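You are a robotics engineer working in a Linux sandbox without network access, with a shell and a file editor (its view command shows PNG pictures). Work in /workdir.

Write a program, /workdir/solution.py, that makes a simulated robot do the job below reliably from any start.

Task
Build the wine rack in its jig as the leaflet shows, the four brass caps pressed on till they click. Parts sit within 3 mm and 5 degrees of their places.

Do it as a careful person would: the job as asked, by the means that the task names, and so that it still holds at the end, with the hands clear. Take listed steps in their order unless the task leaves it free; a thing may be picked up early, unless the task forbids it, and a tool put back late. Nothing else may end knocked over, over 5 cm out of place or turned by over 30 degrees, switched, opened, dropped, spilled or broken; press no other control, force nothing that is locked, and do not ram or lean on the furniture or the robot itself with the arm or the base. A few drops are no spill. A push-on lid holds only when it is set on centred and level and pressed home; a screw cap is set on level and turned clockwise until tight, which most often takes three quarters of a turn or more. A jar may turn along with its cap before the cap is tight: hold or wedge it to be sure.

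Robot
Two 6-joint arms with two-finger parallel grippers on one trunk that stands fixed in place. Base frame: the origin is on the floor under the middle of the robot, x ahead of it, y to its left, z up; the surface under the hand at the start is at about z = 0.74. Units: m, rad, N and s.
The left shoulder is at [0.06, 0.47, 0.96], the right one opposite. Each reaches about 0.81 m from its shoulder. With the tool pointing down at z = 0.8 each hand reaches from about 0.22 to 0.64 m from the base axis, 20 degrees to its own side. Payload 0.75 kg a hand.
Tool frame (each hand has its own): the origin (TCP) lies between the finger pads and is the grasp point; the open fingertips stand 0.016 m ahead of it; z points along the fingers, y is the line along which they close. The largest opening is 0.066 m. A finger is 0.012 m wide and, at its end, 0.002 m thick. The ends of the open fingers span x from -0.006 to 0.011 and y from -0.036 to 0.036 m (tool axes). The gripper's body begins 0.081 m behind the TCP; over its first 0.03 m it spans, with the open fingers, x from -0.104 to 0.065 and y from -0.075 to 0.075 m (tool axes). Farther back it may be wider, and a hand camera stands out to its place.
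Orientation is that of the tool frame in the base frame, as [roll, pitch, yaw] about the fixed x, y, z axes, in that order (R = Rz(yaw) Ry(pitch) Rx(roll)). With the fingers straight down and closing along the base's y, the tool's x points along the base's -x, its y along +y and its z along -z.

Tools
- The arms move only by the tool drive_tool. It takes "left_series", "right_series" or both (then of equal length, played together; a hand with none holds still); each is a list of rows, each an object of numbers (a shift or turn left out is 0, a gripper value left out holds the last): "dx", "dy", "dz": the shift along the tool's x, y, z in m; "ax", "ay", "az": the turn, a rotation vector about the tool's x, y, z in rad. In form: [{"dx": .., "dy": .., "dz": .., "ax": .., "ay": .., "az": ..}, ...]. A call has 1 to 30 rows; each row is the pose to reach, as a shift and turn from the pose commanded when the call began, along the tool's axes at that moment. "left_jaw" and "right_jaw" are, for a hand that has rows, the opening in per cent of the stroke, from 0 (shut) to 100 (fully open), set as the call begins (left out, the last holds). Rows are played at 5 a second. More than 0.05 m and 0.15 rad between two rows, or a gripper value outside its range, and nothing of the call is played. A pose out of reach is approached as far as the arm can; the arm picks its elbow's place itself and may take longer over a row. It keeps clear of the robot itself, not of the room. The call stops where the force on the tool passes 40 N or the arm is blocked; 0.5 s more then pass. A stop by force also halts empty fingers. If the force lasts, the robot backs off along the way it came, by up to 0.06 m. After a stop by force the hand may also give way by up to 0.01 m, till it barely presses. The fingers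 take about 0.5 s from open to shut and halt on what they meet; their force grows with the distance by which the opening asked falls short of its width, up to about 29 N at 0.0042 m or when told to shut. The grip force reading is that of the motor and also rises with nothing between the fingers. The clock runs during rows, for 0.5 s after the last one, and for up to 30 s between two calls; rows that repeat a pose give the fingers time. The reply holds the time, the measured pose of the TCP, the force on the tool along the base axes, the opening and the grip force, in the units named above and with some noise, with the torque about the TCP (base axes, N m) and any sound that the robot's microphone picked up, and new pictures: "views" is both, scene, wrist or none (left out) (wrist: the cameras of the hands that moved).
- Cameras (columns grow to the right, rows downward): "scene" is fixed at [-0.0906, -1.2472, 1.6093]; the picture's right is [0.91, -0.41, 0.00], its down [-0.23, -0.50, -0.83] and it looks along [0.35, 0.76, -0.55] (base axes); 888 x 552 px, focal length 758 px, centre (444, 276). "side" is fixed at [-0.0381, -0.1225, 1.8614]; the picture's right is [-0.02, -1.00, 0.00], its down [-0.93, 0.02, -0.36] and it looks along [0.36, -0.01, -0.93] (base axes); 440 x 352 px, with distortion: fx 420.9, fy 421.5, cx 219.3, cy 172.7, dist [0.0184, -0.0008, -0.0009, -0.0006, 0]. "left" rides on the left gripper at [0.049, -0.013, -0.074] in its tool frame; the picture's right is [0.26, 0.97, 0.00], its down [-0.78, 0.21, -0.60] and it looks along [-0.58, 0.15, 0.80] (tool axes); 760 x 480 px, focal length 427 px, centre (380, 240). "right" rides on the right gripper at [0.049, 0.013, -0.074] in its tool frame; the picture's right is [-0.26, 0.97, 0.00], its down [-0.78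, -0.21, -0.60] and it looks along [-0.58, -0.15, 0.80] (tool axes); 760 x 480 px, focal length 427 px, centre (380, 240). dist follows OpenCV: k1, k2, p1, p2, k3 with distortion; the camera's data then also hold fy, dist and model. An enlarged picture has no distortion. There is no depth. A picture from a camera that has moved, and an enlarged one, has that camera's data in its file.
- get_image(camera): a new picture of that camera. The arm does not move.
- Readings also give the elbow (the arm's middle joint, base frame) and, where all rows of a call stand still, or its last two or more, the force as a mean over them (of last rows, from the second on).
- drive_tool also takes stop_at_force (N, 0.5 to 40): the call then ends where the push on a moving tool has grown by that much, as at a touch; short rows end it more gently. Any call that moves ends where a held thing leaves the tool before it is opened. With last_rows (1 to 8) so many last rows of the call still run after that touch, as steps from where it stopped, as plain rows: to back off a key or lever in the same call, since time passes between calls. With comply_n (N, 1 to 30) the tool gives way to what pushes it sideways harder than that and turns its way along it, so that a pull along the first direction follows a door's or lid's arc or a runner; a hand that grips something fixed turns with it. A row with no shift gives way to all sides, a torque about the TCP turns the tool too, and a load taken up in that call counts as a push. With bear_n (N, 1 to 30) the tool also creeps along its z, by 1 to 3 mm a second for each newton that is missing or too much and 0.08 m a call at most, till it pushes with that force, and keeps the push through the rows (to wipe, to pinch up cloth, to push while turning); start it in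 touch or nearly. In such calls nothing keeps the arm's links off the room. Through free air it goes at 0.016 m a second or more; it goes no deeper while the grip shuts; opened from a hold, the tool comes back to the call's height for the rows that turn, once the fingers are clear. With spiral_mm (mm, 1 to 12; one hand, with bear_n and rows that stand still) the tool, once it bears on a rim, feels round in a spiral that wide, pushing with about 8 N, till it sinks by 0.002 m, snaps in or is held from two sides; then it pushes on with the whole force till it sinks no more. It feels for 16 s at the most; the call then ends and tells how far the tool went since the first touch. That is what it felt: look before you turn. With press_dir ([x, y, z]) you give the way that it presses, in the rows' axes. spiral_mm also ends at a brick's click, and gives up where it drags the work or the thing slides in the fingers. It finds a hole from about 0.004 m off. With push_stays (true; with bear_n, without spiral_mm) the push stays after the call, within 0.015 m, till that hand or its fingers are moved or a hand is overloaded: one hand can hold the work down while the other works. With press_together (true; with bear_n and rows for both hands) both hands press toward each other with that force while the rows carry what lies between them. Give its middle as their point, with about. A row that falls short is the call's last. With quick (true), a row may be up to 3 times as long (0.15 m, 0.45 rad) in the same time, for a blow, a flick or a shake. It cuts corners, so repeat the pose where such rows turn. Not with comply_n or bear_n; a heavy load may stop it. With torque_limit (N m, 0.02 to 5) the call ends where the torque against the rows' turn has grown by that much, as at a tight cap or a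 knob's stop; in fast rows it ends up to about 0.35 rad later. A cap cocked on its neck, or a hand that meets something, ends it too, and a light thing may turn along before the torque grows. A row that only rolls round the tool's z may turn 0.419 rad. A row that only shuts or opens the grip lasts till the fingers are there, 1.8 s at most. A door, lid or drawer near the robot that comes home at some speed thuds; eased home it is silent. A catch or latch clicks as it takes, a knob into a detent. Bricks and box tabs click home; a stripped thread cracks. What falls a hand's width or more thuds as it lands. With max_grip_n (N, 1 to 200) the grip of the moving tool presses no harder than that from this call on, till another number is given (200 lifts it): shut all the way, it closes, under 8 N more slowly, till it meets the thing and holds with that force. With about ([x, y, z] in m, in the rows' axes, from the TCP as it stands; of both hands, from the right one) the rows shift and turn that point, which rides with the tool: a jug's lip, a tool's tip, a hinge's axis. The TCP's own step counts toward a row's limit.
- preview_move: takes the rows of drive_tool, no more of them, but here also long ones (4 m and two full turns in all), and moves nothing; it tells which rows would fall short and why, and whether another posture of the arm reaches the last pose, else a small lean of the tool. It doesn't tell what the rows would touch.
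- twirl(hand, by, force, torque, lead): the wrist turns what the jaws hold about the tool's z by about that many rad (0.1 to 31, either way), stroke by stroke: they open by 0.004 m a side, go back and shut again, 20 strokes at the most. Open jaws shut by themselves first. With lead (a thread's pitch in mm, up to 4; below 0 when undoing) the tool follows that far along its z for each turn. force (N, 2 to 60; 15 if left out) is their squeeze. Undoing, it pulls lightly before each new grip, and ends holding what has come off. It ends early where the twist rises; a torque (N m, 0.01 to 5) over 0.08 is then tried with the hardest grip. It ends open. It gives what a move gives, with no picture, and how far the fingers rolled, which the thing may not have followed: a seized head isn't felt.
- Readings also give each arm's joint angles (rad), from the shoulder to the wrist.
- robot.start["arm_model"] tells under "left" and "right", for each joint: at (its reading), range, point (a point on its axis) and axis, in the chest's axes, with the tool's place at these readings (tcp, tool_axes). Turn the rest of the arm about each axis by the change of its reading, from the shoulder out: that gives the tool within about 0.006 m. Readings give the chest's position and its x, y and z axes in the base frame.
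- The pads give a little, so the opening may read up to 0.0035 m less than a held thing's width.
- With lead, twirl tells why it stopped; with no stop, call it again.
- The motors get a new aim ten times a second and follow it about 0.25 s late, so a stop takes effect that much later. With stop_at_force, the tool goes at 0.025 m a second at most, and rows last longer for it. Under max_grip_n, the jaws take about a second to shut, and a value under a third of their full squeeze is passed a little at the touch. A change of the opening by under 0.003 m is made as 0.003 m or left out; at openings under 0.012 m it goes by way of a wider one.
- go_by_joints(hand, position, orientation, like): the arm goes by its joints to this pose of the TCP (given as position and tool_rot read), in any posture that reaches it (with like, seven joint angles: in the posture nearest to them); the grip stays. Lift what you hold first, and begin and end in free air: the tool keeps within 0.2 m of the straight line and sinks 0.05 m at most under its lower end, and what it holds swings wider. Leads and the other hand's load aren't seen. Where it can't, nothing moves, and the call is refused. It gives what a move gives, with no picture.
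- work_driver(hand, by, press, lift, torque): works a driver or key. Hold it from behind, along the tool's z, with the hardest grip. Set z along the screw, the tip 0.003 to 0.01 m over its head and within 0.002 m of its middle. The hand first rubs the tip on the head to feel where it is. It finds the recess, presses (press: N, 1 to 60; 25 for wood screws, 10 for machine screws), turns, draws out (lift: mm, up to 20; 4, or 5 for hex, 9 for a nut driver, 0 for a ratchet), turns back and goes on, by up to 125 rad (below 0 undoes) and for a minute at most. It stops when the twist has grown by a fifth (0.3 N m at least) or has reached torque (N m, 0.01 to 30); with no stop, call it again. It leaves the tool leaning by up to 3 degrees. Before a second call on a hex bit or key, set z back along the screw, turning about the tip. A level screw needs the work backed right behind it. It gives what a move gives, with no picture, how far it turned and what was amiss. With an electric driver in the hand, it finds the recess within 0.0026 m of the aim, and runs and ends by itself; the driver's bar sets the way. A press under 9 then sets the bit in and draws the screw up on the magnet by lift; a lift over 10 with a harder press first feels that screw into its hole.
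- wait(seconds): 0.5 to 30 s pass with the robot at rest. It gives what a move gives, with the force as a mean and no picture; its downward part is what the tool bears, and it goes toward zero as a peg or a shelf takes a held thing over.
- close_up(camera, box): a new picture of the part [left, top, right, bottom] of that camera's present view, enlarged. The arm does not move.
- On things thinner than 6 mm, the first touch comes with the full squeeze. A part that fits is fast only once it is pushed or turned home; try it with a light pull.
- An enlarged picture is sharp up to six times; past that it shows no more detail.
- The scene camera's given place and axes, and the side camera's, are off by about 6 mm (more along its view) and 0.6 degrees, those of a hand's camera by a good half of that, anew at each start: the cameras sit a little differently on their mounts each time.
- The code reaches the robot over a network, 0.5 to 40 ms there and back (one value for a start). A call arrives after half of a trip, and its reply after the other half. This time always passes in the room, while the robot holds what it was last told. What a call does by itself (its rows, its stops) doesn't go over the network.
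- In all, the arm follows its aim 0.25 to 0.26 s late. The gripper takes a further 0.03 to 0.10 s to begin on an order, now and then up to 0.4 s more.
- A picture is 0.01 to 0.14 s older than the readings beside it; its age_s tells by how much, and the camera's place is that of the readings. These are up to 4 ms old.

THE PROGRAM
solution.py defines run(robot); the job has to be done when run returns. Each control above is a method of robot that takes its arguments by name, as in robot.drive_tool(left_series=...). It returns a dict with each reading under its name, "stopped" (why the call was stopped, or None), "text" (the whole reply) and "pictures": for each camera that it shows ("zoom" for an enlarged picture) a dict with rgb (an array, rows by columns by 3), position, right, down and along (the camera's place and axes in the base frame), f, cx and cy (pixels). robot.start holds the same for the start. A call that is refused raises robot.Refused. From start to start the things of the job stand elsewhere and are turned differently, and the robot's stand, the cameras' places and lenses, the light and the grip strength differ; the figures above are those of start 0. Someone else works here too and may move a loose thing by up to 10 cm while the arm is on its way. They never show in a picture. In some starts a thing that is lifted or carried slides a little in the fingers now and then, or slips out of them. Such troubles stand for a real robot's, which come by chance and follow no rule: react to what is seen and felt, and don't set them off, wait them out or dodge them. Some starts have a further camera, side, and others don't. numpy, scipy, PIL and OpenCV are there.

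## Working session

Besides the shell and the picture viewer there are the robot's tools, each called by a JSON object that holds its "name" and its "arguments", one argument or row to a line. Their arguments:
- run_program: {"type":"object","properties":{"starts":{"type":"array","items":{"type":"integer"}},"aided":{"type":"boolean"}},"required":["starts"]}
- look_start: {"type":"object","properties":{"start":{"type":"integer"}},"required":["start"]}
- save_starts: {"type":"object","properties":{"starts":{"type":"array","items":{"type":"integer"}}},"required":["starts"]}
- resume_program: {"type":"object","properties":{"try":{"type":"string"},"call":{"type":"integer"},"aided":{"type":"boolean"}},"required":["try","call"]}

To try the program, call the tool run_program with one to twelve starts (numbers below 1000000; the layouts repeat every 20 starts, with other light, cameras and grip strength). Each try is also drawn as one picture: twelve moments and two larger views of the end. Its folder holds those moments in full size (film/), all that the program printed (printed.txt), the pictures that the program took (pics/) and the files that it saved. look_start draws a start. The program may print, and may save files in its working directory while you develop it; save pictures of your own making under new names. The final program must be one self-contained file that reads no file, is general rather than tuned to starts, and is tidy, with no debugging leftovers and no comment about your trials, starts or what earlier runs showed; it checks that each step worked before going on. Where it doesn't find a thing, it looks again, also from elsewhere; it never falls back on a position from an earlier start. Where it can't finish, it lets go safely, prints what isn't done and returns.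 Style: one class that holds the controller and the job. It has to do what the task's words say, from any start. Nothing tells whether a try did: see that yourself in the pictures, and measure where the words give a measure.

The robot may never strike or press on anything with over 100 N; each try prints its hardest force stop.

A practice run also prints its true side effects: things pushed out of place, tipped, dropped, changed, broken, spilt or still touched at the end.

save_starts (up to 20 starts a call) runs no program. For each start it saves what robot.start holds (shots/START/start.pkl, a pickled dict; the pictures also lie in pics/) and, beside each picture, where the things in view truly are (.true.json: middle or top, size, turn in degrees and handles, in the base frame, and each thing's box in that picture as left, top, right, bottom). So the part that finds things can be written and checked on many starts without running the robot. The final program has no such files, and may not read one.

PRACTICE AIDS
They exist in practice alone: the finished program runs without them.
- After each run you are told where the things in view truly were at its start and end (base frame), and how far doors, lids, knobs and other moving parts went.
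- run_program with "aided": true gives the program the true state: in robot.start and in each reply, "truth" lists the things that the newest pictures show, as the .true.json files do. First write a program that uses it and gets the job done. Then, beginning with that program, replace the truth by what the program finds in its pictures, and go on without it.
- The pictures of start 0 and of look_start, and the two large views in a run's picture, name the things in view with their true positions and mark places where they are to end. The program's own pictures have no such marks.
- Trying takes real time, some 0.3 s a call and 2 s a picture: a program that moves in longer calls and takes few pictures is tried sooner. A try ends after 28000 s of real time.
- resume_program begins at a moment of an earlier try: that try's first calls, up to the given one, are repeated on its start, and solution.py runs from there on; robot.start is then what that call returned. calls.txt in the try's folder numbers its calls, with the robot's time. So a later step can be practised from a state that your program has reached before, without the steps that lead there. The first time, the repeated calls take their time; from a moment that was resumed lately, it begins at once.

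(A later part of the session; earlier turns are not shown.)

```bash
cd /workdir/dev; wc -l src/*; cat src/e_control.py
```

```text
   93 src/a_geometry.py
  197 src/b_shapes.py
  327 src/c_vision.py
   85 src/d_arms.py
   83 src/d_job.py
  357 src/e_control.py
  171 src/f_survey.py
  167 src/g_plan.py
  301 src/h_work.py
    4 src/z_end.py
 1785 total
# ---------------------------------------------------------------- the controller and the job

class RackBuilder:
    def __init__(self, robot):
        self.robot = robot
        self.rng = np.random.default_rng(0)
        self.jig = body('jig', shift())
        self.holder = None
        self.fixtures, self.loose, self.built = [], [], []
        self.seats, self.handy, self.lost = {}, set(), []
        self.clicked, self.fallen, self.setbacks = False, False, 0
        self.ground = np.zeros(MAP_GRID.shape[:2], bool)
        self.table = Frame(shift(z=TABLE_Z), shape=blocks_shape(((-1000, -1000, -200), (1000, 1000, 0))))
        self.keep_out = [Frame(shift(), shape=blocks_shape(((-200, -700, 0), (450, 700, 150))))]
        self.arms = [self.make_arm(name) for name in ('left', 'right')]
        self.read(robot.start)

    # ------------------------------------------------------------ the arms

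    def make_arm(self, name):
        """An arm's record. Its hand is the frame that the camera is fixed in, its jaws are the true tool frame."""
        start = self.robot.start
        shoulder = np.add(start['chest position'], start['arm_model'][name]['point'][1])
        hand = Frame(shift())
        jaws = Frame(shift(), MOUNTED, parent=hand)
        picture = start['pictures'][name]
        camera = Frame(inverse(self.reading(start, name)) @ camera_pose(picture), parent=hand)
        return Record(name=name, shoulder=shift(*shoulder), stand=shift(*shoulder - [.44, 0, .74 - TABLE_Z]),
                      errors=np.zeros(24), cov=np.diag(ARM_ERRORS ** 2), leads=np.zeros((2, 6)),
                      q=np.zeros(6), angles=None, aim=None, width=0, tint=None, held=None,
                      hand=hand, jaws=jaws, camera=camera, lens=lens_of(picture, camera),
                      grip=Frame(shift(), parent=jaws),
                      fingers=[Frame(shift(), None, finger_shape(side), jaws) for side in (-1, 1)],
                      palm=Frame(shift(), None, blocks_shape(*PALM), jaws),
                      forearm=Frame(shift(), shape=blocks_shape(((-330, -30, -30), (30, 30, 30)))),
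                      upper_arm=Frame(shift(), shape=blocks_shape(((-30, -35, 0), (60, 35, 330)))),
                      base=Frame(shift(), shape=blocks_shape(((-300, -550, -400), (115, 550, -127)),
                                                             ((-70, -70, -127), (70, 70, 30)))))

    @staticmethod
    def reading(reply, name):
        R = Rotation.from_euler('xyz', reply[name + '_tool_rot']).as_matrix()
        return pose_of(reply[name + '_position'], R)

    def other(self, arm):
        return self.arms[arm is self.arms[0]]

    def read(self, reply):
        self.clicked |= any(word in (reply.get('heard') or '') for word in ('snap', 'click'))
        for arm in self.arms:
            arm.width, arm.angles = reply[arm.name + '_width'], list(reply[arm.name + '_joint angles'])
            self.set_joints(arm, self.reading(reply, arm.name))

    def set_joints(self, arm, read_pose):
        q = posture(inverse(arm.shoulder) @ read_pose, .6057)[0]
        kept = np.r_[np.ones(18), np.full(6, np.exp(-.05 - np.abs(q - arm.q).sum() / .4))]
        arm.errors *= kept
        arm.cov = arm.cov * np.outer(kept, kept) + np.diag((1 - kept ** 2) * ARM_ERRORS ** 2)
        arm.q = q
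        self.pose_arm(arm)

    def pose_arm(self, arm):
        """Brings the arm's frames into line with its joints and with what is known of its errors."""
        frames, J = self.true_links(arm, arm.q), error_jacobian(arm.q + arm.errors[:6])
        arm.upper_arm.pose, arm.forearm.pose, arm.hand.pose = frames[1], frames[3], frames[6]
        arm.hand.cov = J @ arm.cov @ J.T
        arm.base.pose = arm.stand @ step_pose(arm.errors[6:12])
        for finger, side in zip(arm.fingers, (-1, 1)):
            finger.pose = shift(y=side * arm.width / 2)

    @staticmethod
    def true_links(arm, q):
        frames = [arm.stand @ step_pose(arm.errors[6:12]) @ T for T in links(q + arm.errors[:6])]
        return frames[:6] + [frames[6] @ step_pose(arm.errors[12:18] + arm.errors[18:])]

    def jaws_at(self, arm, q):
        return self.true_links(arm, q)[6] @ arm.jaws.pose

    @staticmethod
    def joints_for(arm, jaws):
        """The joint readings that put the jaws at these poses, and by how much the arm falls short."""
        tool = step_pose(arm.errors[12:18] + arm.errors[18:]) @ arm.jaws.pose
        q, short = posture(inverse(arm.base.pose) @ jaws @ inverse(tool))
        return q - arm.errors[:6], short

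    def learn(self, arm, expected, cov):
        """Takes a hand pose found in pictures into the estimate of the arm's errors."""
        gain = arm.cov @ error_jacobian(arm.q + arm.errors[:6]).T @ np.linalg.inv(arm.hand.cov)
        arm.errors += gain @ pose_step(inverse(expected) @ arm.hand.pose)
        arm.cov -= gain @ (arm.hand.cov - cov) @ gain.T
        self.pose_arm(arm)

    def sync(self, arm):
        """Makes the robot's command one that holds the arm where it is."""
        aim, arm.leads = arm.q + leads(arm.q).mean(0), np.zeros((2, 6))
        T = arm.shoulder @ links(aim)[6]
        try:
            self.read(self.robot.go_by_joints(hand=arm.name, position=T[:3, 3].tolist(), like=arm.angles,
                                              orientation=Rotation.from_matrix(T[:3, :3]).as_euler('xyz').tolist()))
        except self.robot.Refused:
            aim = arm.q if arm.aim is None else arm.aim
        arm.aim = aim

    def play(self, arm, aims, **options):
        """Commands these joint angles one after the other; gives the last reply. Falling short counts as a stop."""
        if arm.aim is None:
            self.sync(arm)
        rows = [arm.aim]
        for aim in aims:
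            step = pose_step(inverse(links(rows[-1])[6]) @ links(aim)[6])
            count = int(max(np.linalg.norm(step[:3]) / .045, np.linalg.norm(step[3:]) / .135)) + 1
            rows += list(np.linspace(rows[-1], aim, count + 1)[1:])
        for first in range(1, len(rows), 20):
            poses = inverse(links(arm.aim)[6]) @ links(rows[first:first + 20])[6]
            series = [dict(zip(('dx', 'dy', 'dz', 'ax', 'ay', 'az'), pose_step(T).tolist())) for T in poses]
            reply = self.robot.drive_tool(**{arm.name + '_series': series}, **options)
            self.read(reply)
            arm.aim = rows[first:first + 20][-1]
            if reply['stopped'] or 'out of reach' in reply['text'] or np.abs(arm.aim - arm.q).max() > .25:
                arm.aim = None
                return {**reply, 'stopped': True}
        return reply

    def drive(self, arm, path, learning=False, **options):
        """Leads the joints through the path, each commanded ahead by its friction, and lets them rest there."""
        q, side, aims = arm.q, np.full(6, -1), []
        for goal in path:
            moves = np.abs(goal - q) > 6e-4
            side, q = np.where(moves, goal > q, side), np.where(moves, goal, q)
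            lead = leads(q) + arm.leads
            aims.append(q + np.where(side < 0, lead.mean(0), lead[side, np.arange(6)]))
        reply = self.play(arm, aims + [aims[-1], q + lead.mean(0)], **options)
        if learning and not reply['stopped']:
            for joint in np.flatnonzero(side >= 0):
                lead[side[joint], joint] += .5 * np.clip(q - arm.q, -.01, .01)[joint]
            arm.leads = np.clip(np.sort(lead, 0) - leads(q), -.02, .02)
        return reply

    def set_jaws(self, arm, width):
        self.play(arm, [arm.q if arm.aim is None else arm.aim] * 3, **{arm.name + '_jaw': percent(width)})

    def line(self, arm, goal, gap=.01, start=None):
        """The path that takes the jaws straight to a pose."""
        now = world(arm.jaws) if start is None else start
        step = pose_step(inverse(now) @ goal)
        count = int(max(np.linalg.norm(step[:3]) / gap, np.linalg.norm(step[3:]) / (4 * gap))) + 1
        return self.joints_for(arm, np.array([now @ step_pose(step * k / count) for k in range(1, count + 1)]))[0]

    def miss(self, arm, goal):
        """How far the fingertips, or the held part's marks, are from where this pose of the jaws puts them."""
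        points = np.array([[0, 0, .016]])
        if arm.held:
            points = carry(arm.grip.pose @ arm.held.pose, arm.held.shape.marks)
        return carry(goal, points) - carry(world(arm.jaws), points)

    def settle(self, arm, goal, within=.5 * MM, tries=5):
        """Goes straight to a pose and corrects till it is there; tells whether it is."""
        for _ in range(tries):
            if self.drive(arm, self.line(arm, goal), learning=True)['stopped']:
                return False
            if np.linalg.norm(self.miss(arm, goal) * [1, 1, .6], axis=1).max() < within:
                return True
        return np.linalg.norm(self.miss(arm, goal), axis=1).max() < 4 * within

    # ------------------------------------------------------------ keeping clear

    def things(self):
        return self.fixtures + self.built + self.loose + [arm.held for arm in self.arms if arm.held]

    @staticmethod
    def parts_of(arm):
        return arm.fingers + [arm.palm, arm.forearm, arm.upper_arm]

    def obstacles(self):
        return [self.table] + self.fixtures + self.built + self.loose + self.keep_out + [arm.base for arm in self.arms]

    def room(self, arm, q, width, obstacles, load=None, enough=.02):
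        """For each posture, the least distance of the hand, the forearm and a load from the obstacles."""
        points, radii = hand_balls(width)
        if load is not None:
            cover = np.concatenate([skin(box(*limits), .016) for limits in load.shape.boxes])
            points = np.r_[points, carry(arm.grip.pose @ load.pose, cover)]
            radii = np.r_[radii, np.zeros(len(cover))]
        frames = self.true_links(arm, q)
        forearm = carry(frames[3], np.outer(np.linspace(-FOREARM, 0, 9), [1, 0, 0]))
        least = clearance(np.concatenate([carry(frames[6] @ arm.jaws.pose, points), forearm], 1),
                          np.r_[radii, np.full(9, .042)], obstacles, enough)
        if arm.base in obstacles:  # The robot keeps off its body by its readings, not by where it truly is.
            least = np.minimum(least, clearance(carry(arm.base.pose @ links(q)[6], points), radii, [arm.base], enough))
        return least

    def ways(self, arm, goal):
        """Paths of the joints to a posture that go up, across and down: plain ones first, then with side steps."""
        ends = self.jaws_at(arm, np.array([arm.q, goal]))
        ways = [(np.zeros((2, 3)), extra) for extra in (0, .03, .06, .1, .15, .2, .26)]
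        ways += [(-ends[:, :3, 2] * self.rng.uniform(0, .1, (2, 1)) + self.rng.normal(size=(2, 3)) * [k, k, k / 3],
                  self.rng.uniform(0, .2)) for k in np.linspace(0, .06, 60)]
        for sidesteps, extra in ways:
            aside = [shift(*step) @ T for step, T in zip(sidesteps, ends)]
            raised = [shift(z=max(T[2, 3] for T in aside) + extra - T[2, 3]) @ T for T in aside]
            stops = self.joints_for(arm, np.array([aside[0], *raised, aside[1]]))[0]
            stops = [arm.q, *np.clip(stops, JOINT_LO, JOINT_HI), goal]
            path = []
            for a, b in zip(stops, stops[1:]):
                step = pose_step(inverse(links(a)[6]) @ links(b)[6])
                count = max(np.linalg.norm(step[:3]) / .015, np.abs(b - a).max() / .055)
                path += list(np.linspace(a, b, int(count) + 2)[1:]) if count > .2 else []
            yield np.array(path + [goal])

    def route(self, arm, goal, width):
        """A clear path of the joints to a posture, or None. Near its ends it may be as tight as they are."""
        def room(q):
            return np.minimum(self.room(arm, q, width, self.obstacles(), arm.held),
                              self.room(arm, q, width, self.parts_of(self.other(arm)), arm.held, .04) - .02)

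        ends = np.array([arm.q, goal])
        at_ends, best, most = np.minimum(room(ends), 0) - 4 * MM, None, 0
        for attempt, path in enumerate(self.ways(arm, goal)):
            apart = (self.jaws_at(arm, path)[:, None] - self.jaws_at(arm, ends)) * [.04, .04, .04, 1]
            wanted, has = (at_ends + .2 * np.linalg.norm(apart, axis=(2, 3))).min(1), room(path)
            if (has > np.minimum(wanted, .012)).all():
                return path
            tightest = has[wanted > 0].min(initial=.012)
            if (has > np.minimum(wanted, .003)).all() and tightest > most:
                best, most = path, tightest
            if attempt > 20 and most > .004:
                break
        return best

    def follow(self, arm, path, **options):
        """Drives along a route; tells whether it came to the end."""
        if self.drive(arm, np.r_[path[:1], path[2:-2:2], path[-2:]], **options)['stopped']:
            return False
        self.sync(arm)
        off = pose_step(inverse(links(arm.q)[6]) @ links(path[-1])[6])
        return np.linalg.norm(off[:3]) < .025 and np.linalg.norm(off[3:]) < .12

    def travel(self, arm, postures, width=None):
        """Takes the arm to the first posture, the other arm making way for them all; tells whether it got there."""
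        other, opening = self.other(arm), width or arm.width
        for last in (False, True):
            clear = self.room(arm, np.array(postures), opening, self.parts_of(other), arm.held, .04).min() > .025
            path = self.route(arm, postures[0], opening) if clear else None
            if path is not None:
                return self.follow(arm, path, **{arm.name + '_jaw': percent(width)} if width else {})
            if last or other.held or not self.make_way(other):
                return False

    def make_way(self, arm):
        """Folds the arm away on its own side; tells whether it moved there."""
        rest = np.array([.15 if arm.name == 'right' else -.15, -.45, 2.1, 0, 1.3, np.clip(arm.q[5], -1.5, 1.5)])
        path = self.route(arm, rest, arm.width) if np.abs(arm.q - rest).max() > .1 else None
        return path is not None and self.follow(arm, path)

    # ------------------------------------------------------------ looking

    def picture(self, arm, focus=None, zoom=1):
        """A view from a hand's camera, enlarged about a pixel if one is given."""
        if zoom == 1:
            picture = self.robot.get_image(camera=arm.name)['pictures'][arm.name]
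        else:
            half = arm.lens.size / zoom / 2
            middle = np.clip(focus, half, arm.lens.size - half)
            corners = np.r_[middle - half, middle + half].round().astype(int).tolist()
            picture = self.robot.close_up(camera=arm.name, box=corners)['pictures']['zoom']
        rgb = picture['rgb'].astype(np.float32)
        if arm.tint is None:
            arm.tint = table_tone(rgb)
        chance = materials(cv2.resize(rgb, None, fx=.5, fy=.5, interpolation=cv2.INTER_AREA), arm.tint)
        return Record(rgb=rgb, chance=chance, tint=arm.tint, arm=arm, **vars(lens_of(picture, arm.camera)),
                      blinds=arm.fingers + self.parts_of(self.other(arm)))

    @staticmethod
    def freeze(view):
        """The view as it is now, no longer following the arms."""
        return Record(**{**vars(view), 'camera': Frame(world(view.camera)),
                         'blinds': [Frame(world(part), shape=part.shape) for part in view.blinds]})

    def viewpoints(self, arm, eyes, target, raised=12 * DEG):
        """Clear postures in which the camera looks at the target from one of the eyes, the handiest first."""
        along = unit(target - np.asarray(eyes))
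        right = unit(np.cross(along, [0, 1, .01]))
        sights = np.array([pose_of(eye, np.c_[r, np.cross(a, r), a]) for eye, r, a in zip(eyes, right, along)])
        cameras = sights[:, None] @ turn(2, np.arange(18) * 20 * DEG) @ turn(0, -raised)
        q, short = self.joints_for(arm, cameras @ inverse(arm.camera.pose) @ arm.jaws.pose)
        cost = strain(q) + .05 * np.abs(q - arm.q).sum(-1) + np.where(short > 0, np.inf, 0)
        use = np.argsort(cost, 1)[:, :3]
        q, cost = np.take_along_axis(q, use[..., None], 1).reshape(-1, 6), np.take_along_axis(cost, use, 1).ravel()
        q = q[np.argsort(cost)[:np.isfinite(cost).sum()]]
        return q[self.room(arm, q, STROKE, self.obstacles(), enough=.03) > .025] if len(q) else q

    def look_from(self, arm, eye, target):
        """A view of the target from about the eye, or None if the arm can't get there."""
        toward = unit((arm.base.pose[:3, 3] - eye) * [1, 1, 0])
        for back in np.arange(0, .2, .04):
            for q in self.viewpoints(arm, [eye + back * toward], target)[:2]:
                if self.travel(arm, [q], STROKE):
                    return self.picture(arm)
        return None

    def observe(self, views, part=None, thorough=False):
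        """Fits the hands and the known things to the views and learns from it; tells whether they and the part show."""
        things, hands = self.things(), [view.arm.hand for view in views]
        moves = {thing: thing.parent or thing for thing in things if thing not in self.fixtures}
        free = hands + list(moves.values())
        before = [frame.pose for frame in free]
        prior = [self.seats.get(frame, frame).pose for frame in free]
        still = [thing for thing in things if thing is not part and thing.parent is None]
        mover, best = moves.get(part, Frame(shift())), None
        cov = mover.cov
        for attempt in range(4):
            for view, hand in zip(views, hands):
                for _ in range(2 if attempt > 1 or np.trace(hand.cov[:3, :3]) > (3 * MM) ** 2 else 0):
                    search(view, still, things, [hand], self.rng)
            if part and attempt:
                mover.cov = cov + attempt ** 2 * (SLIDE if part.parent else lying(part.pose, 4, 2))
                search(views[attempt % len(views) - 1], [part], things, [mover], self.rng, 600)
            result = fit(views, things, things, free, prior, (14, 8, 5, 3))
            result.poses, result.total = [frame.pose for frame in free], result.found.sum()
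            steps = [(pose_step(inverse(pose) @ hand.pose), hand.cov) for pose, hand in zip(before, hands)]
            likely = all(step @ np.linalg.solve(doubt + spread(2, .4), step) < 60 for step, doubt in steps)
            if likely and result.support > .4 and result.total > (1.02 * best.total if best else 0 if part else 30):
                best = result if not part or self.shows(views, part, result) else best
            mover.cov = cov
            for frame, pose in zip(free, before):
                frame.pose = pose
            if best and attempt >= thorough:
                break
        if best is None:
            return False
        for frame, pose in zip(free, best.poses):
            frame.pose = pose
        for view, pose in zip(views, before):
            self.learn(view.arm, pose, best.cov[view.arm.hand])
        for (thing, mover), found in zip(moves.items(), best.found.sum(0)[len(self.fixtures):]):
            if thing not in self.built and found > 10:
                mover.cov = best.cov[mover] + (CREEP if thing.parent else lying(thing.pose, 1, .4))
        return True

    def shows(self, views, part, result):
        k = self.things().index(part)
        due, found = result.due[:, k].sum(), result.found[:, k].sum()
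        colour = max(filled(views, part, self.things()), .7 if part.parent else .55)
        return found > 8 and (found / due * colour ** .5 > SURE or result.crisp[:, k].sum() > .68 * due)

    def locate_jaws(self, view):
        """Finds the wide open fingers in their camera's view: where they were, unless a fresh search does better."""
        jaws, fingers, tries = view.arm.jaws, view.arm.fingers, []
        known = jaws.pose, jaws.cov
        for fresh in (False, True, True):
            jaws.pose, jaws.cov = prior, _ = (shift(), MOUNTED) if fresh else known
            if fresh:
                search(view, fingers, [], [jaws], self.rng)
            result = fit([view], fingers, [], [jaws], [prior], (10, 6, 4))
            tries.append((result.support - .04 * fresh, jaws.pose, result.cov[jaws] + spread(.2, .03)))
        support, *found = max(tries, key=lambda row: row[0])
        jaws.pose, jaws.cov = found if support > .35 else known
```

```bash
cd /workdir/dev; cat src/g_plan.py src/h_work.py
```

```text
    # ------------------------------------------------------------ planning

    def stance_costs(self, arm, handling, jaws, obstacles, worst=1):
        """What it costs to take or leave a part with the jaws at these poses; infinite from worst mm amiss."""
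        stages = [lifted(handling.kind, jaws)]
        if obstacles:
            stages += [jaws @ shift(z=-share * handling.back) for share in (0, .5, 1)]
        q, short = self.joints_for(arm, np.array(stages))
        short = short.max(0) / MM
        costs = np.where(short > worst - 1, np.inf, strain(q).max(0) + short)
        for stage in q if obstacles else ():
            use = np.isfinite(costs)
            room = self.room(arm, stage[use], handling.opening, obstacles, enough=5 * MM) / MM
            costs[use] += np.where(room < -worst, np.inf, (1 - room / 5) ** 2)
        return costs

    def site_costs(self, handling, poses, obstacles=()):
        """The costs of having a part at a pose, or at each of several: by arm, pose, symmetric turn and grip."""
        jaws = (poses[..., None, :, :] @ handling.turns)[..., None, :, :] @ handling.grips
        return np.array([self.stance_costs(arm, handling, jaws, obstacles) for arm in self.arms]) + handling.costs / 2

    def best_move(self, part, handling, taking, leaving, target):
        """The cheapest arm and grip for a move, from the costs at its two ends; after setbacks, also others."""
        costs = taking + leaving.min(1, keepdims=True)
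        whims = self.rng.random((len(costs), 1, costs.shape[2])) * 2 * max(self.setbacks - 1, 0)
        a, turned, k = np.unravel_index((costs + whims).argmin(), costs.shape)
        return Record(cost=costs[a, turned, k], arm=self.arms[a], part=part, target=target,
                      grip=handling.turns[turned] @ handling.grips[k])

    def scene_at(self, index, without=None):
        """The obstacles that there will be when a seat's turn comes."""
        wanted = {each.kind for each in SEATS[index:]}
        present = [thing for thing in self.obstacles()
                   if thing is not without and (thing not in self.loose or thing.kind in wanted)]
        return present + [body(each.kind, each.pose) for each in SEATS[len(self.built):index]]

    def assign(self, kind):
        """The direct moves that fill the open seats of a kind most cheaply, in the seats' order."""
        handling, parts = HANDLING[kind], [part for part in self.loose if part.kind == kind]
        moves = []
        for index in [k for k in range(len(self.built), len(SEATS)) if SEATS[k].kind == kind][:len(parts)]:
            if not moves or SEATS[index - 1].kind != kind:
                takings = [self.site_costs(handling, world(part), self.scene_at(index, part)) for part in parts]
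            leaving = self.site_costs(handling, SEATS[index].pose, self.scene_at(index))
            moves.append([self.best_move(part, handling, taking, leaving, SEATS[index])
                          for part, taking in zip(parts, takings)])
        direct = np.array([[move.cost for move in row] for row in moves]).reshape(len(moves), len(parts))
        costs = np.minimum(direct, 2 * DETOUR)
        costs[:1] += 10 * np.isinf(direct[:1]) * (kind == 'post')
        return [moves[i][k] for i, k in zip(*linear_sum_assignment(costs))]

    def skewed_grip(self, part, obstacles):
        """A way to hold, a little askew, a part that no square grip reaches."""
        handling, bar = HANDLING[part.kind], part.kind in BARS
        lo = np.array([-np.pi, -.09 * bar, 2 * MM, -55 * DEG, -15 * DEG])
        hi = np.array([np.pi, .09 * bar, 6 * MM, 45 * DEG, 15 * DEG])
        choices = []
        for arm in self.arms:
            trials = self.rng.uniform(lo, hi, (1500, 5))
            for scale in (.06, .04, .02, .01, 0):
                yaws = np.round(trials[:, 0] / np.pi) * np.pi if bar else trials[:, 0]
                grips = turn(2, yaws) @ np.array([grip_pose(part.kind, *row[1:]) for row in trials])
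                costs = self.stance_costs(arm, handling, world(part) @ grips, obstacles, 15 if scale else 2)
                costs += (trials[:, 4] / hi[4]) ** 2 + (trials[:, 2] / hi[2]) ** 2 + (trials[:, 1] / .1) ** 2
                best = np.argsort(costs)[:30]
                jitter = scale * (hi - lo) * self.rng.normal(size=(240, 5))
                trials = np.clip(np.tile(trials[best], (8, 1)) + jitter, lo, hi)
            choices.append((grips[best[0]], costs[best[0]]))
        grips, costs = map(np.array, zip(*choices))
        taking = np.full((2, len(handling.turns), 2), np.inf)
        taking[[0, 1], 0, [0, 1]] = costs
        return Record(**{**vars(handling), 'grips': grips, 'costs': np.zeros(2)}), taking

    def free_spots(self, part, obstacles):
        """Poses on the table at which the part would lie clear of everything."""
        places = MAP_GRID[::6, ::6][self.ground[::6, ::6]]
        poses = np.array([shift(x, y) @ turn(2, np.copysign(90 * DEG, y)) for x, y in places]).reshape(-1, 4, 4)
        poses, shape = poses @ HANDLING[part.kind].rests[0], part.shape
        points = carry(poses, np.r_[shape.filling, skin(box(shape.lo - 8 * MM, shape.hi + 8 * MM), .015)])
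        others = [thing for thing in obstacles if thing not in (part, self.table)]
        clear = clearance(points, np.zeros(points.shape[1]), others) > 5 * MM
        return poses[clear & self.on_ground(points).all(1)]

    @staticmethod
    def tipping(bar, roll, spots):
        """Shallow grips for a bar that lies rolled, and poses on one edge from which it tips toward lying right."""
        square = HANDLING[bar.kind]
        grips = turn(0, -roll) @ shift(z=8 * MM) @ square.turns[:, None] @ square.grips
        handling = Record(**{**vars(square), 'grips': grips.reshape(-1, 4, 4), 'costs': np.tile(square.costs, 2)})
        return handling, shift(z=3.5 * MM) @ spots @ turn(0, roll - np.copysign(TIPPING, roll))

    def detour(self, part, target):
        """The move to a spot on the table from which the part can go on to its seat when that one's turn comes."""
        index = [each is target for each in SEATS].index(True)
        now, later = self.scene_at(len(self.built), part), self.scene_at(index, part)
        square = handling = HANDLING[part.kind]
        spots = drops = self.free_spots(part, now + later)
        roll = np.arctan2(*part.pose[2, 1:3])
        if part.kind in BARS and abs(roll) > TIPPING:
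            spots = np.r_[spots, spots @ turn(2, np.pi)]
            handling, drops = self.tipping(part, roll, spots)
        taking, best = self.site_costs(handling, part.pose, now), Record(cost=np.inf)
        if taking.min() > 2 * DETOUR and part.kind != 'post' and handling is square:
            handling, taking = min((handling, taking), self.skewed_grip(part, now), key=lambda way: way[1].min())
        if taking.min() == np.inf or not len(spots):
            return best
        leaving = self.site_costs(square, target.pose, later).min(1, keepdims=True)
        estimate = sum((self.site_costs(way, poses) + end[:, None]).min((0, 2, 3)) for way, poses, end in
                       ((handling, drops, taking.min(1, keepdims=True)), (square, spots, leaving)))
        estimate += DETOUR + np.linalg.norm(spots[:, :2, 3] - part.pose[:2, 3], axis=1) / 2
        for _ in range(25):
            k = estimate.argmin()
            if estimate[k] + .2 >= best.cost:
                break
            move = self.best_move(part, handling, taking, self.site_costs(handling, drops[k], now),
                                  Record(kind=part.kind, pose=drops[k], depth=0))
            move.cost += DETOUR + (self.site_costs(square, spots[k], later) + leaving).min()
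            best = move if move.cost < best.cost else best
            estimate += np.linalg.norm(spots[:, :2, 3] - spots[k, :2, 3], axis=1) < .05
            estimate[k] = np.inf
        return best

    @staticmethod
    def on_table(part):
        handling = HANDLING[part.kind]
        return carry(part.pose, handling.middle)[2] < TABLE_Z + handling.size[2] / 2 + 4 * MM

    def sockets(self):
        return [self.holder.pose @ shift(y=y * MM) for y in HOLDER_HOLES] if self.holder else []

    def astray(self, part):
        """Whether a loose part is elsewhere than on the table or in the holder."""
        return not (self.on_table(part) or any(np.abs(T - part.pose)[:3, 3].max() < 5 * MM for T in self.sockets()))

    def rescue(self, part):
        """The move that takes a part to the next seat of its kind or to a free spot, or None."""
        target = next(each for each in SEATS[len(self.built):] if each.kind == part.kind)
        handling, obstacles = HANDLING[part.kind], self.scene_at(len(self.built), part)
        moves = [self.detour(part, target)]
        if target is SEATS[len(self.built)]:
            moves.append(self.best_move(part, handling, self.site_costs(handling, part.pose, obstacles),
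                                        self.site_costs(handling, target.pose, obstacles), target))
        move = min(moves, key=lambda each: each.cost)
        return move if move.cost < np.inf else None

    def plan(self):
        """The next move: one that brings out a part which the growing rack would shut in, or one for the next seat."""
        kind = SEATS[len(self.built)].kind
        for part in filter(self.astray, self.loose):
            return self.rescue(part)
        for later in ('cap', *BARS) if kind == 'post' else ('cap',):
            if later not in self.handy and later != kind:
                awkward = [move for move in self.assign(later) if move.cost > 2 * DETOUR]
                for move in awkward:
                    detour = self.detour(move.part, move.target)
                    if detour.cost < move.cost:
                        return detour
                if not awkward:
                    self.handy.add(later)
        moves = self.assign(kind)
        for move in moves[:1]:
            if move.cost > 2 * DETOUR and (self.on_table(move.part) or move.cost == np.inf):
                move = min(move, self.detour(move.part, move.target), key=lambda each: each.cost)
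            if move.cost < np.inf:
                return move
        return next(filter(None, (self.rescue(move.part) for move in moves[1:])), None)

    # ------------------------------------------------------------ taking a part

    def take(self, move):
        """Picks a part up; tells whether the hand holds it."""
        arm, part, handling = move.arm, move.part, HANDLING[move.part.kind]
        marks, grasp = carry(part.pose, part.shape.marks), part.pose @ move.grip
        stages = np.array([grasp @ shift(z=-handling.back), grasp, lifted(part.kind, grasp)])
        if not self.travel(arm, self.joints_for(arm, stages)[0], handling.opening):
            return False
        view = self.picture(arm)
        if not (self.observe([view], part) and self.apart(part)):
            return self.lose(part)
        if part.kind in BARS and self.on_table(part):
            align_along(view, part, self.things())
        if self.seated(part) or np.linalg.norm(carry(part.pose, part.shape.marks) - marks, axis=1).max() > 5 * MM:
            self.handy.discard(part.kind)
            return False
        grasp = part.pose @ move.grip
        if self.settle(arm, grasp @ shift(z=-handling.back / 2), 2 * MM, 2) and self.settle(arm, grasp, 1.2 * MM, 4):
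            self.set_jaws(arm, 0)
            if self.grips(arm, part):
                return self.lift(arm, part, move.grip)
            self.set_jaws(arm, handling.opening)
        self.withdraw(arm, handling)
        return False

    @staticmethod
    def grips(arm, part):
        return -4.5 * MM < arm.width - HANDLING[part.kind].width < 3 * MM

    def lift(self, arm, part, grip):
        """Raises the gripped part, which squares itself between the pads; tells whether it stays in the hand."""
        pose = inverse(world(arm.jaws)) @ part.pose
        closing = pose[:3, :3] @ (grip[:3, 1].round() if part.kind in BARS else unit(grip[:3, 1] * [1, 1, 0]))
        part.pose = PAD @ step_pose(np.r_[0, 0, 0, np.cross(closing, [0, 1, 0])]) @ inverse(PAD) @ pose
        part.pose[1, 3] = 0
        self.loose.remove(part)
        part.parent, arm.held, arm.grip.pose, arm.grip.cov = arm.grip, part, shift(), TAKEN
        self.drive(arm, self.line(arm, lifted(part.kind, world(arm.jaws))))
        if self.grips(arm, part) and not self.observe([self.picture(arm)], part):
            arm.grip.cov = TAKEN + SLIDE
        return self.grips(arm, part)

    def withdraw(self, arm, handling):
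        self.drive(arm, self.line(arm, world(arm.jaws) @ shift(z=-handling.back)))

    # ------------------------------------------------------------ putting it in its place

    def place_for(self, target):
        """A seat's pose, shifted and turned to suit the parts below it as they were seen."""
        marks = carry(target.pose, SHAPES[target.kind].marks)
        below = np.concatenate([carry(part.pose, part.shape.marks) for part in self.built[::-1]] + [np.ones((1, 3))])
        distance = np.linalg.norm(marks[:, None] + [0, 0, target.depth] - below, axis=2)
        meets = distance.min(1) < 25 * MM
        if not meets.any():
            return target.pose
        levers = marks[meets] - marks[meets].mean(0)
        offsets = (below[distance.argmin(1)] - marks)[meets] * [1, 1, 0]
        yaw = np.cross(levers, offsets)[:, 2].sum() / ((levers ** 2).sum() + 1e-6)
        return shift(*offsets.mean(0)) @ target.pose @ turn(2, yaw)

    def post_watcher(self, arm, marks, postures):
        """Takes an arm to where it sees the marks, clear of the other arm in these postures; tells whether it is."""
        worker, focus, crowd = self.other(arm), marks.mean(0), []
        for q in postures:
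            frames, jaws = self.true_links(worker, q), self.jaws_at(worker, q)
            poses = [jaws @ part.pose for part in worker.fingers + [worker.palm]] + [frames[3], frames[1]]
            crowd.append([Frame(pose, shape=part.shape) for pose, part in zip(poses, self.parts_of(worker))])
        toward = np.arctan2(*(arm.base.pose[:3, 3] - focus)[1::-1])
        eyes = [focus + carry(turn(2, toward + side * DEG) @ turn(1, -rise * DEG), [distance, 0, 0])
                for side in range(-60, 61, 20) for rise in (30, 42, 55) for distance in (.24, .29, .34)]
        q = np.r_[[arm.q], self.viewpoints(arm, eyes, focus, 17 * DEG)]
        q = q[self.room(arm, q, arm.width, sum(crowd, []), enough=.05) > .035]
        cameras = self.true_links(arm, q)[6] @ arm.camera.pose
        local = carry(inverse(cameras), marks)
        pixels = local[..., :2] / local[..., 2:] * arm.lens.f + arm.lens.centre
        bare = cast(Record(**vars(arm.lens), blinds=arm.fingers), pixels.reshape(-1, 2) + [0, 30], [])[2] < 0
        framed = ((pixels > 40) & (pixels < arm.lens.size - 40)).all(2) & bare.reshape(pixels.shape[:2])
        sights = cameras[:, None, :3, 3] - marks
        rays = marks[:, None] + unit(sights)[:, :, None] * np.arange(.03, .2, .01)[:, None]
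        shut = [part for part in self.built if part.kind == 'post'] + crowd[1]
        free = clearance(rays.reshape(-1, *rays.shape[2:]), np.zeros(rays.shape[2]), shut).reshape(framed.shape)
        cost = (2 * (1 - framed * np.clip(free / .01, 0, 1)).mean(1) + 5 * np.linalg.norm(sights, axis=2).mean(1)
                + np.abs(unit(sights)[..., 2] - .6).mean(1) + strain(q) / 2 + .03 * np.abs(q - arm.q).sum(1)
                - .3 * (q == arm.q).all(1))
        return any((goal == arm.q).all() or self.travel(arm, [goal]) for goal in q[np.argsort(cost)[:4]])

    def inspect(self, arm, part, watcher, thorough=False):
        """Looks at a part from the working hand and, enlarged, from the watching one; tells whether it shows."""
        views = [self.picture(arm)]
        if watcher:
            marks = carry(world(part), box(part.shape.lo, part.shape.hi))
            pixels = project(watcher.lens, marks)[0]
            zoom = np.clip((watcher.lens.size / (np.ptp(pixels, axis=0) + 100)).min(), 1, 2.2)
            views.append(self.picture(watcher, (pixels.min(0) + pixels.max(0)) / 2, zoom))
        return self.observe(views, part, thorough)

    def put(self, arm, target):
        """Carries the held part to its place and sets it in; tells whether it is there."""
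        part, handling, self.clicked = arm.held, HANDLING[target.kind], False
        stances = target.pose @ handling.turns @ inverse(arm.grip.pose @ part.pose)
        turned = handling.turns[self.stance_costs(arm, handling, stances, self.obstacles(), 8).argmin()]

        def goal(height):
            return shift(z=height) @ self.place_for(target) @ turned @ inverse(arm.grip.pose @ part.pose)

        postures = self.joints_for(arm, np.array([goal(target.depth + 25 * MM), goal(target.depth), goal(0),
                                                  goal(0) @ shift(z=-handling.back)]))[0]
        if not self.travel(arm, postures):
            return False
        marks = carry(shift(z=target.depth) @ target.pose, part.shape.marks)
        seen = not target.depth and self.inspect(arm, part, None)
        watcher = self.other(arm) if not seen and self.post_watcher(self.other(arm), marks, postures) else None
        if not (seen or self.inspect(arm, part, watcher) or not target.depth):
            return False
        self.settle(arm, goal(target.depth + 6 * MM), 1.5 * MM, 2)
        if not target.depth:
            self.inspect(arm, part, watcher)
            self.settle(arm, goal(0), 1.2 * MM, 2)
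            down = self.miss(arm, goal(0))[:, 2].max() > -4 * MM
            return down and self.grips(arm, part) and self.release(arm, target, watcher)
        for _ in range(8):
            if not (self.grips(arm, part) and self.inspect(arm, part, watcher)):
                return False
            if self.enter(arm, goal, target, watcher) and self.lower(arm, goal, watcher):
                return self.release(arm, target, watcher)
            rise = self.miss(arm, goal(target.depth + 5 * MM))[:, 2].max()
            self.drive(arm, self.line(arm, shift(z=max(rise, 0)) @ world(arm.jaws)))
        return False

    def enter(self, arm, goal, target, watcher):
        """Dips the held part lightly into its seat, anew from above where it meets a rim; tells whether it is in."""
        entry, aside = target.depth - 5 * MM, np.zeros(2)
        for _ in range(5):
            over, down = [shift(*aside) @ goal(height) for height in (target.depth + 3 * MM, entry)]
            self.drive(arm, np.r_[self.line(arm, over), self.line(arm, down, 3 * MM, over)])
            miss = self.miss(arm, goal(entry))
            if -miss[:, 2].mean() < 2.7 * MM:
                return self.reached(arm, goal, entry, watcher)
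            aside += np.clip(.7 * miss.mean(0)[:2], -2 * MM, 2 * MM)
        return False

    def reached(self, arm, goal, height, watcher):
        """Whether the pictures show both ends of the held part down at a height over its seat."""
        return self.inspect(arm, arm.held, watcher, True) and -self.miss(arm, goal(height))[:, 2].min() < 2.7 * MM

    def lower(self, arm, goal, watcher):
        """Lets the held part down from the mouth of its seat; tells whether it is home."""
        for _ in range(3):
            if -self.miss(arm, goal(0))[:, 2].min() < 1.5 * MM:
                return True
            self.drive(arm, self.line(arm, goal(-1 * MM), 5 * MM))
            if self.reached(arm, goal, 0, watcher):
                return True
        return False

    def release(self, arm, target, watcher):
        """Lets go of the held part, draws back and presses a cap home; tells whether the part is in its place."""
        part, handling = arm.held, HANDLING[target.kind]
        part.pose, part.cov, part.parent, arm.held = world(part), spread(1.5, 1), None, None
        self.loose.append(part)
        self.set_jaws(arm, handling.opening)
        self.withdraw(arm, handling)
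        seen = self.inspect(arm, part, watcher, True)
        if target is not SEATS[len(self.built)]:
            return self.rest(part) if seen and target.pose[2, 2] > .99 else self.lose(part)
        if part.kind == 'cap':
            if not (self.clicked or self.press(arm, part)):
                return self.lose(part)
            part.pose = self.place_for(target) @ shift(z=-PROUD * MM)
            return self.adopt(part, part.pose)
        return self.seated(part) if seen else self.lose(part)

    def rest(self, part):
        """Makes a part that was set on the table lie on it exactly; tells whether it is there or in the holder."""
        if self.on_table(part):
            yaw = np.arctan2(*part.pose[1::-1, 0])
            part.pose = shift(*part.pose[:2, 3]) @ turn(2, yaw) @ HANDLING[part.kind].rests[0]
            part.cov = lying(part.pose, 1.5, .5)
        return not self.astray(part)

    def seated(self, part):
        """Whether a loose wooden part lies in the next seat, which makes it one of the rack."""
        target = SEATS[len(self.built)]
        poses = target.pose @ HANDLING[target.kind].turns
        pose = poses[np.abs(poses - part.pose).sum((1, 2)).argmin()]
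        off = np.abs(carry(part.pose, part.shape.marks) - carry(pose, part.shape.marks)).max()
        return part.kind == target.kind != 'cap' and off < 3.5 * MM and self.adopt(part, pose)

    def adopt(self, part, pose):
        self.loose.remove(part)
        self.built.append(part)
        self.seats[part], part.cov = Frame(pose), SEATED
        return True

    def press(self, arm, cap):
        """Presses a cap home with the shut fingertips; tells whether it clicked."""
        start = world(arm.jaws)
        tip = FINGERTIP[carry(start, FINGERTIP)[:, 2].argmin()]
        self.set_jaws(arm, 0)
        for _ in range(3):
            goal = shift(*carry(cap.pose, [0, 0, CAP_HEIGHT * MM]) - carry(start, tip)) @ start
            over = shift(z=6 * MM) @ goal
            if self.settle(arm, over, 1.2 * MM, 4):
                self.drive(arm, self.line(arm, shift(z=-1 * MM) @ goal, 3 * MM))
                self.push(arm, goal, tip)
            self.drive(arm, np.r_[self.line(arm, over), self.line(arm, start, start=over)])
            if self.clicked or not self.observe([self.picture(arm)], cap):
                break
        return self.clicked

    def push(self, arm, goal, tip):
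        """Bears straight down with a fingertip, harder and harder, till there is a click or the tip strays."""
        slack = np.zeros(6)
        for force in range(3, 28, 3):
            miss = carry(goal, tip) - carry(world(arm.jaws), tip)
            if self.clicked or np.hypot(*miss[:2]) > 6 * MM or miss[2] > 10 * MM:
                break
            q = self.joints_for(arm, shift(z=-miss[2]) @ goal)[0]
            frames, lead = links(q), leads(q) + arm.leads
            give = -force * rises(frames, carry(frames[6], tip)) / STIFFNESS
            slack += .7 * (q - arm.q)
            aim = q + slack + give + lead.mean(0) + np.tanh(give / .004) * (lead[1] - lead[0]) / 2
            if self.play(arm, [aim] * 3)['stopped']:
                break

    def lose(self, part):
        """Gives a part up for lost, keeping in mind where it was last."""
        self.lost.append(body(part.kind, world(part), spread(4, 2)))
        self.fallen |= self.astray(self.lost[-1])
        self.handy.discard(part.kind)
        self.loose = [each for each in self.loose if each is not part]
        for arm in self.arms:
            arm.held = None if arm.held is part else arm.held
        return False

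    def set_aside(self, arm):
        """Puts the held part down where it can be taken again: a post in the holder, else on the table."""
        part, handling, obstacles = arm.held, HANDLING[arm.held.kind], self.obstacles()
        sockets = [T for T in self.sockets() if part.kind == 'post' and self.apart(body('post', T))]
        for spots, depth in ((np.array(sockets), LOWER_TENON * MM), (self.free_spots(part, obstacles), 0)):
            if not (len(spots) and arm.held):
                continue
            stances = spots[:, None] @ handling.turns @ inverse(arm.grip.pose @ part.pose)
            costs = np.linalg.norm(spots[:, :3, 3] - world(part)[:3, 3], axis=1)
            best = np.argsort(costs + self.stance_costs(arm, handling, stances, ()).min(1))[:60]
            costs = costs[best] + self.stance_costs(arm, handling, stances[best], obstacles, 4).min(1)
            for spot in spots[best[np.argsort(costs)[:np.isfinite(costs).sum()]]][:3]:
                if arm.held and self.grips(arm, part):
                    self.put(arm, Record(kind=part.kind, pose=spot, depth=depth))

    def let_go(self, arm):
        """Lowers the held part till it or the hand is about to touch something, and opens the hand."""
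        part, start = arm.held, world(arm.jaws)
        path = self.line(arm, shift(z=-start[2, 3]) @ start, 3 * MM)
        free = np.cumprod(self.room(arm, path, arm.width, self.obstacles(), part) > 0).sum()
        if free:
            self.drive(arm, path[:free][::-3][::-1])
        self.lose(part)
        self.set_jaws(arm, HANDLING[part.kind].opening)
        self.drive(arm, self.line(arm, shift(z=.03) @ start))

    def free_hands(self):
        for arm in self.arms:
            if arm.held and self.grips(arm, arm.held):
                self.set_aside(arm)
            if arm.held and self.grips(arm, arm.held):
                self.let_go(arm)
            if arm.held:
                self.lose(arm.held)

    # ------------------------------------------------------------ the job

    def step(self):
        """Makes the next move; tells whether it worked."""
        move = self.plan()
        return move is not None and self.take(move) and self.put(move.arm, move.target)

    def build(self):
        """Fills the seats in the leaflet's order, looking over the table anew when setbacks add up."""
        for _ in range(MOST_MOVES):
            done = len(self.built)
            if done == len(SEATS) or self.setbacks > MOST_SETBACKS:
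                break
            self.seek(everywhere=self.setbacks % 3 == 2)
            worked = any(map(self.seated, self.loose)) or self.step()
            self.free_hands()
            self.setbacks = 0 if len(self.built) > done else self.setbacks + (not worked)

    def run(self):
        try:
            self.find_jig()
            self.build()
        except (RuntimeError, ValueError, self.robot.Refused) as error:
            print('Stopped:', error)
        self.free_hands()
        for arm in self.arms:
            self.make_way(arm)
        missing = ', '.join(each.kind for each in SEATS[len(self.built):])
        print(f'Not done. Still to be fitted: {missing}.' if missing else 'The rack is built; all caps have clicked.')
```

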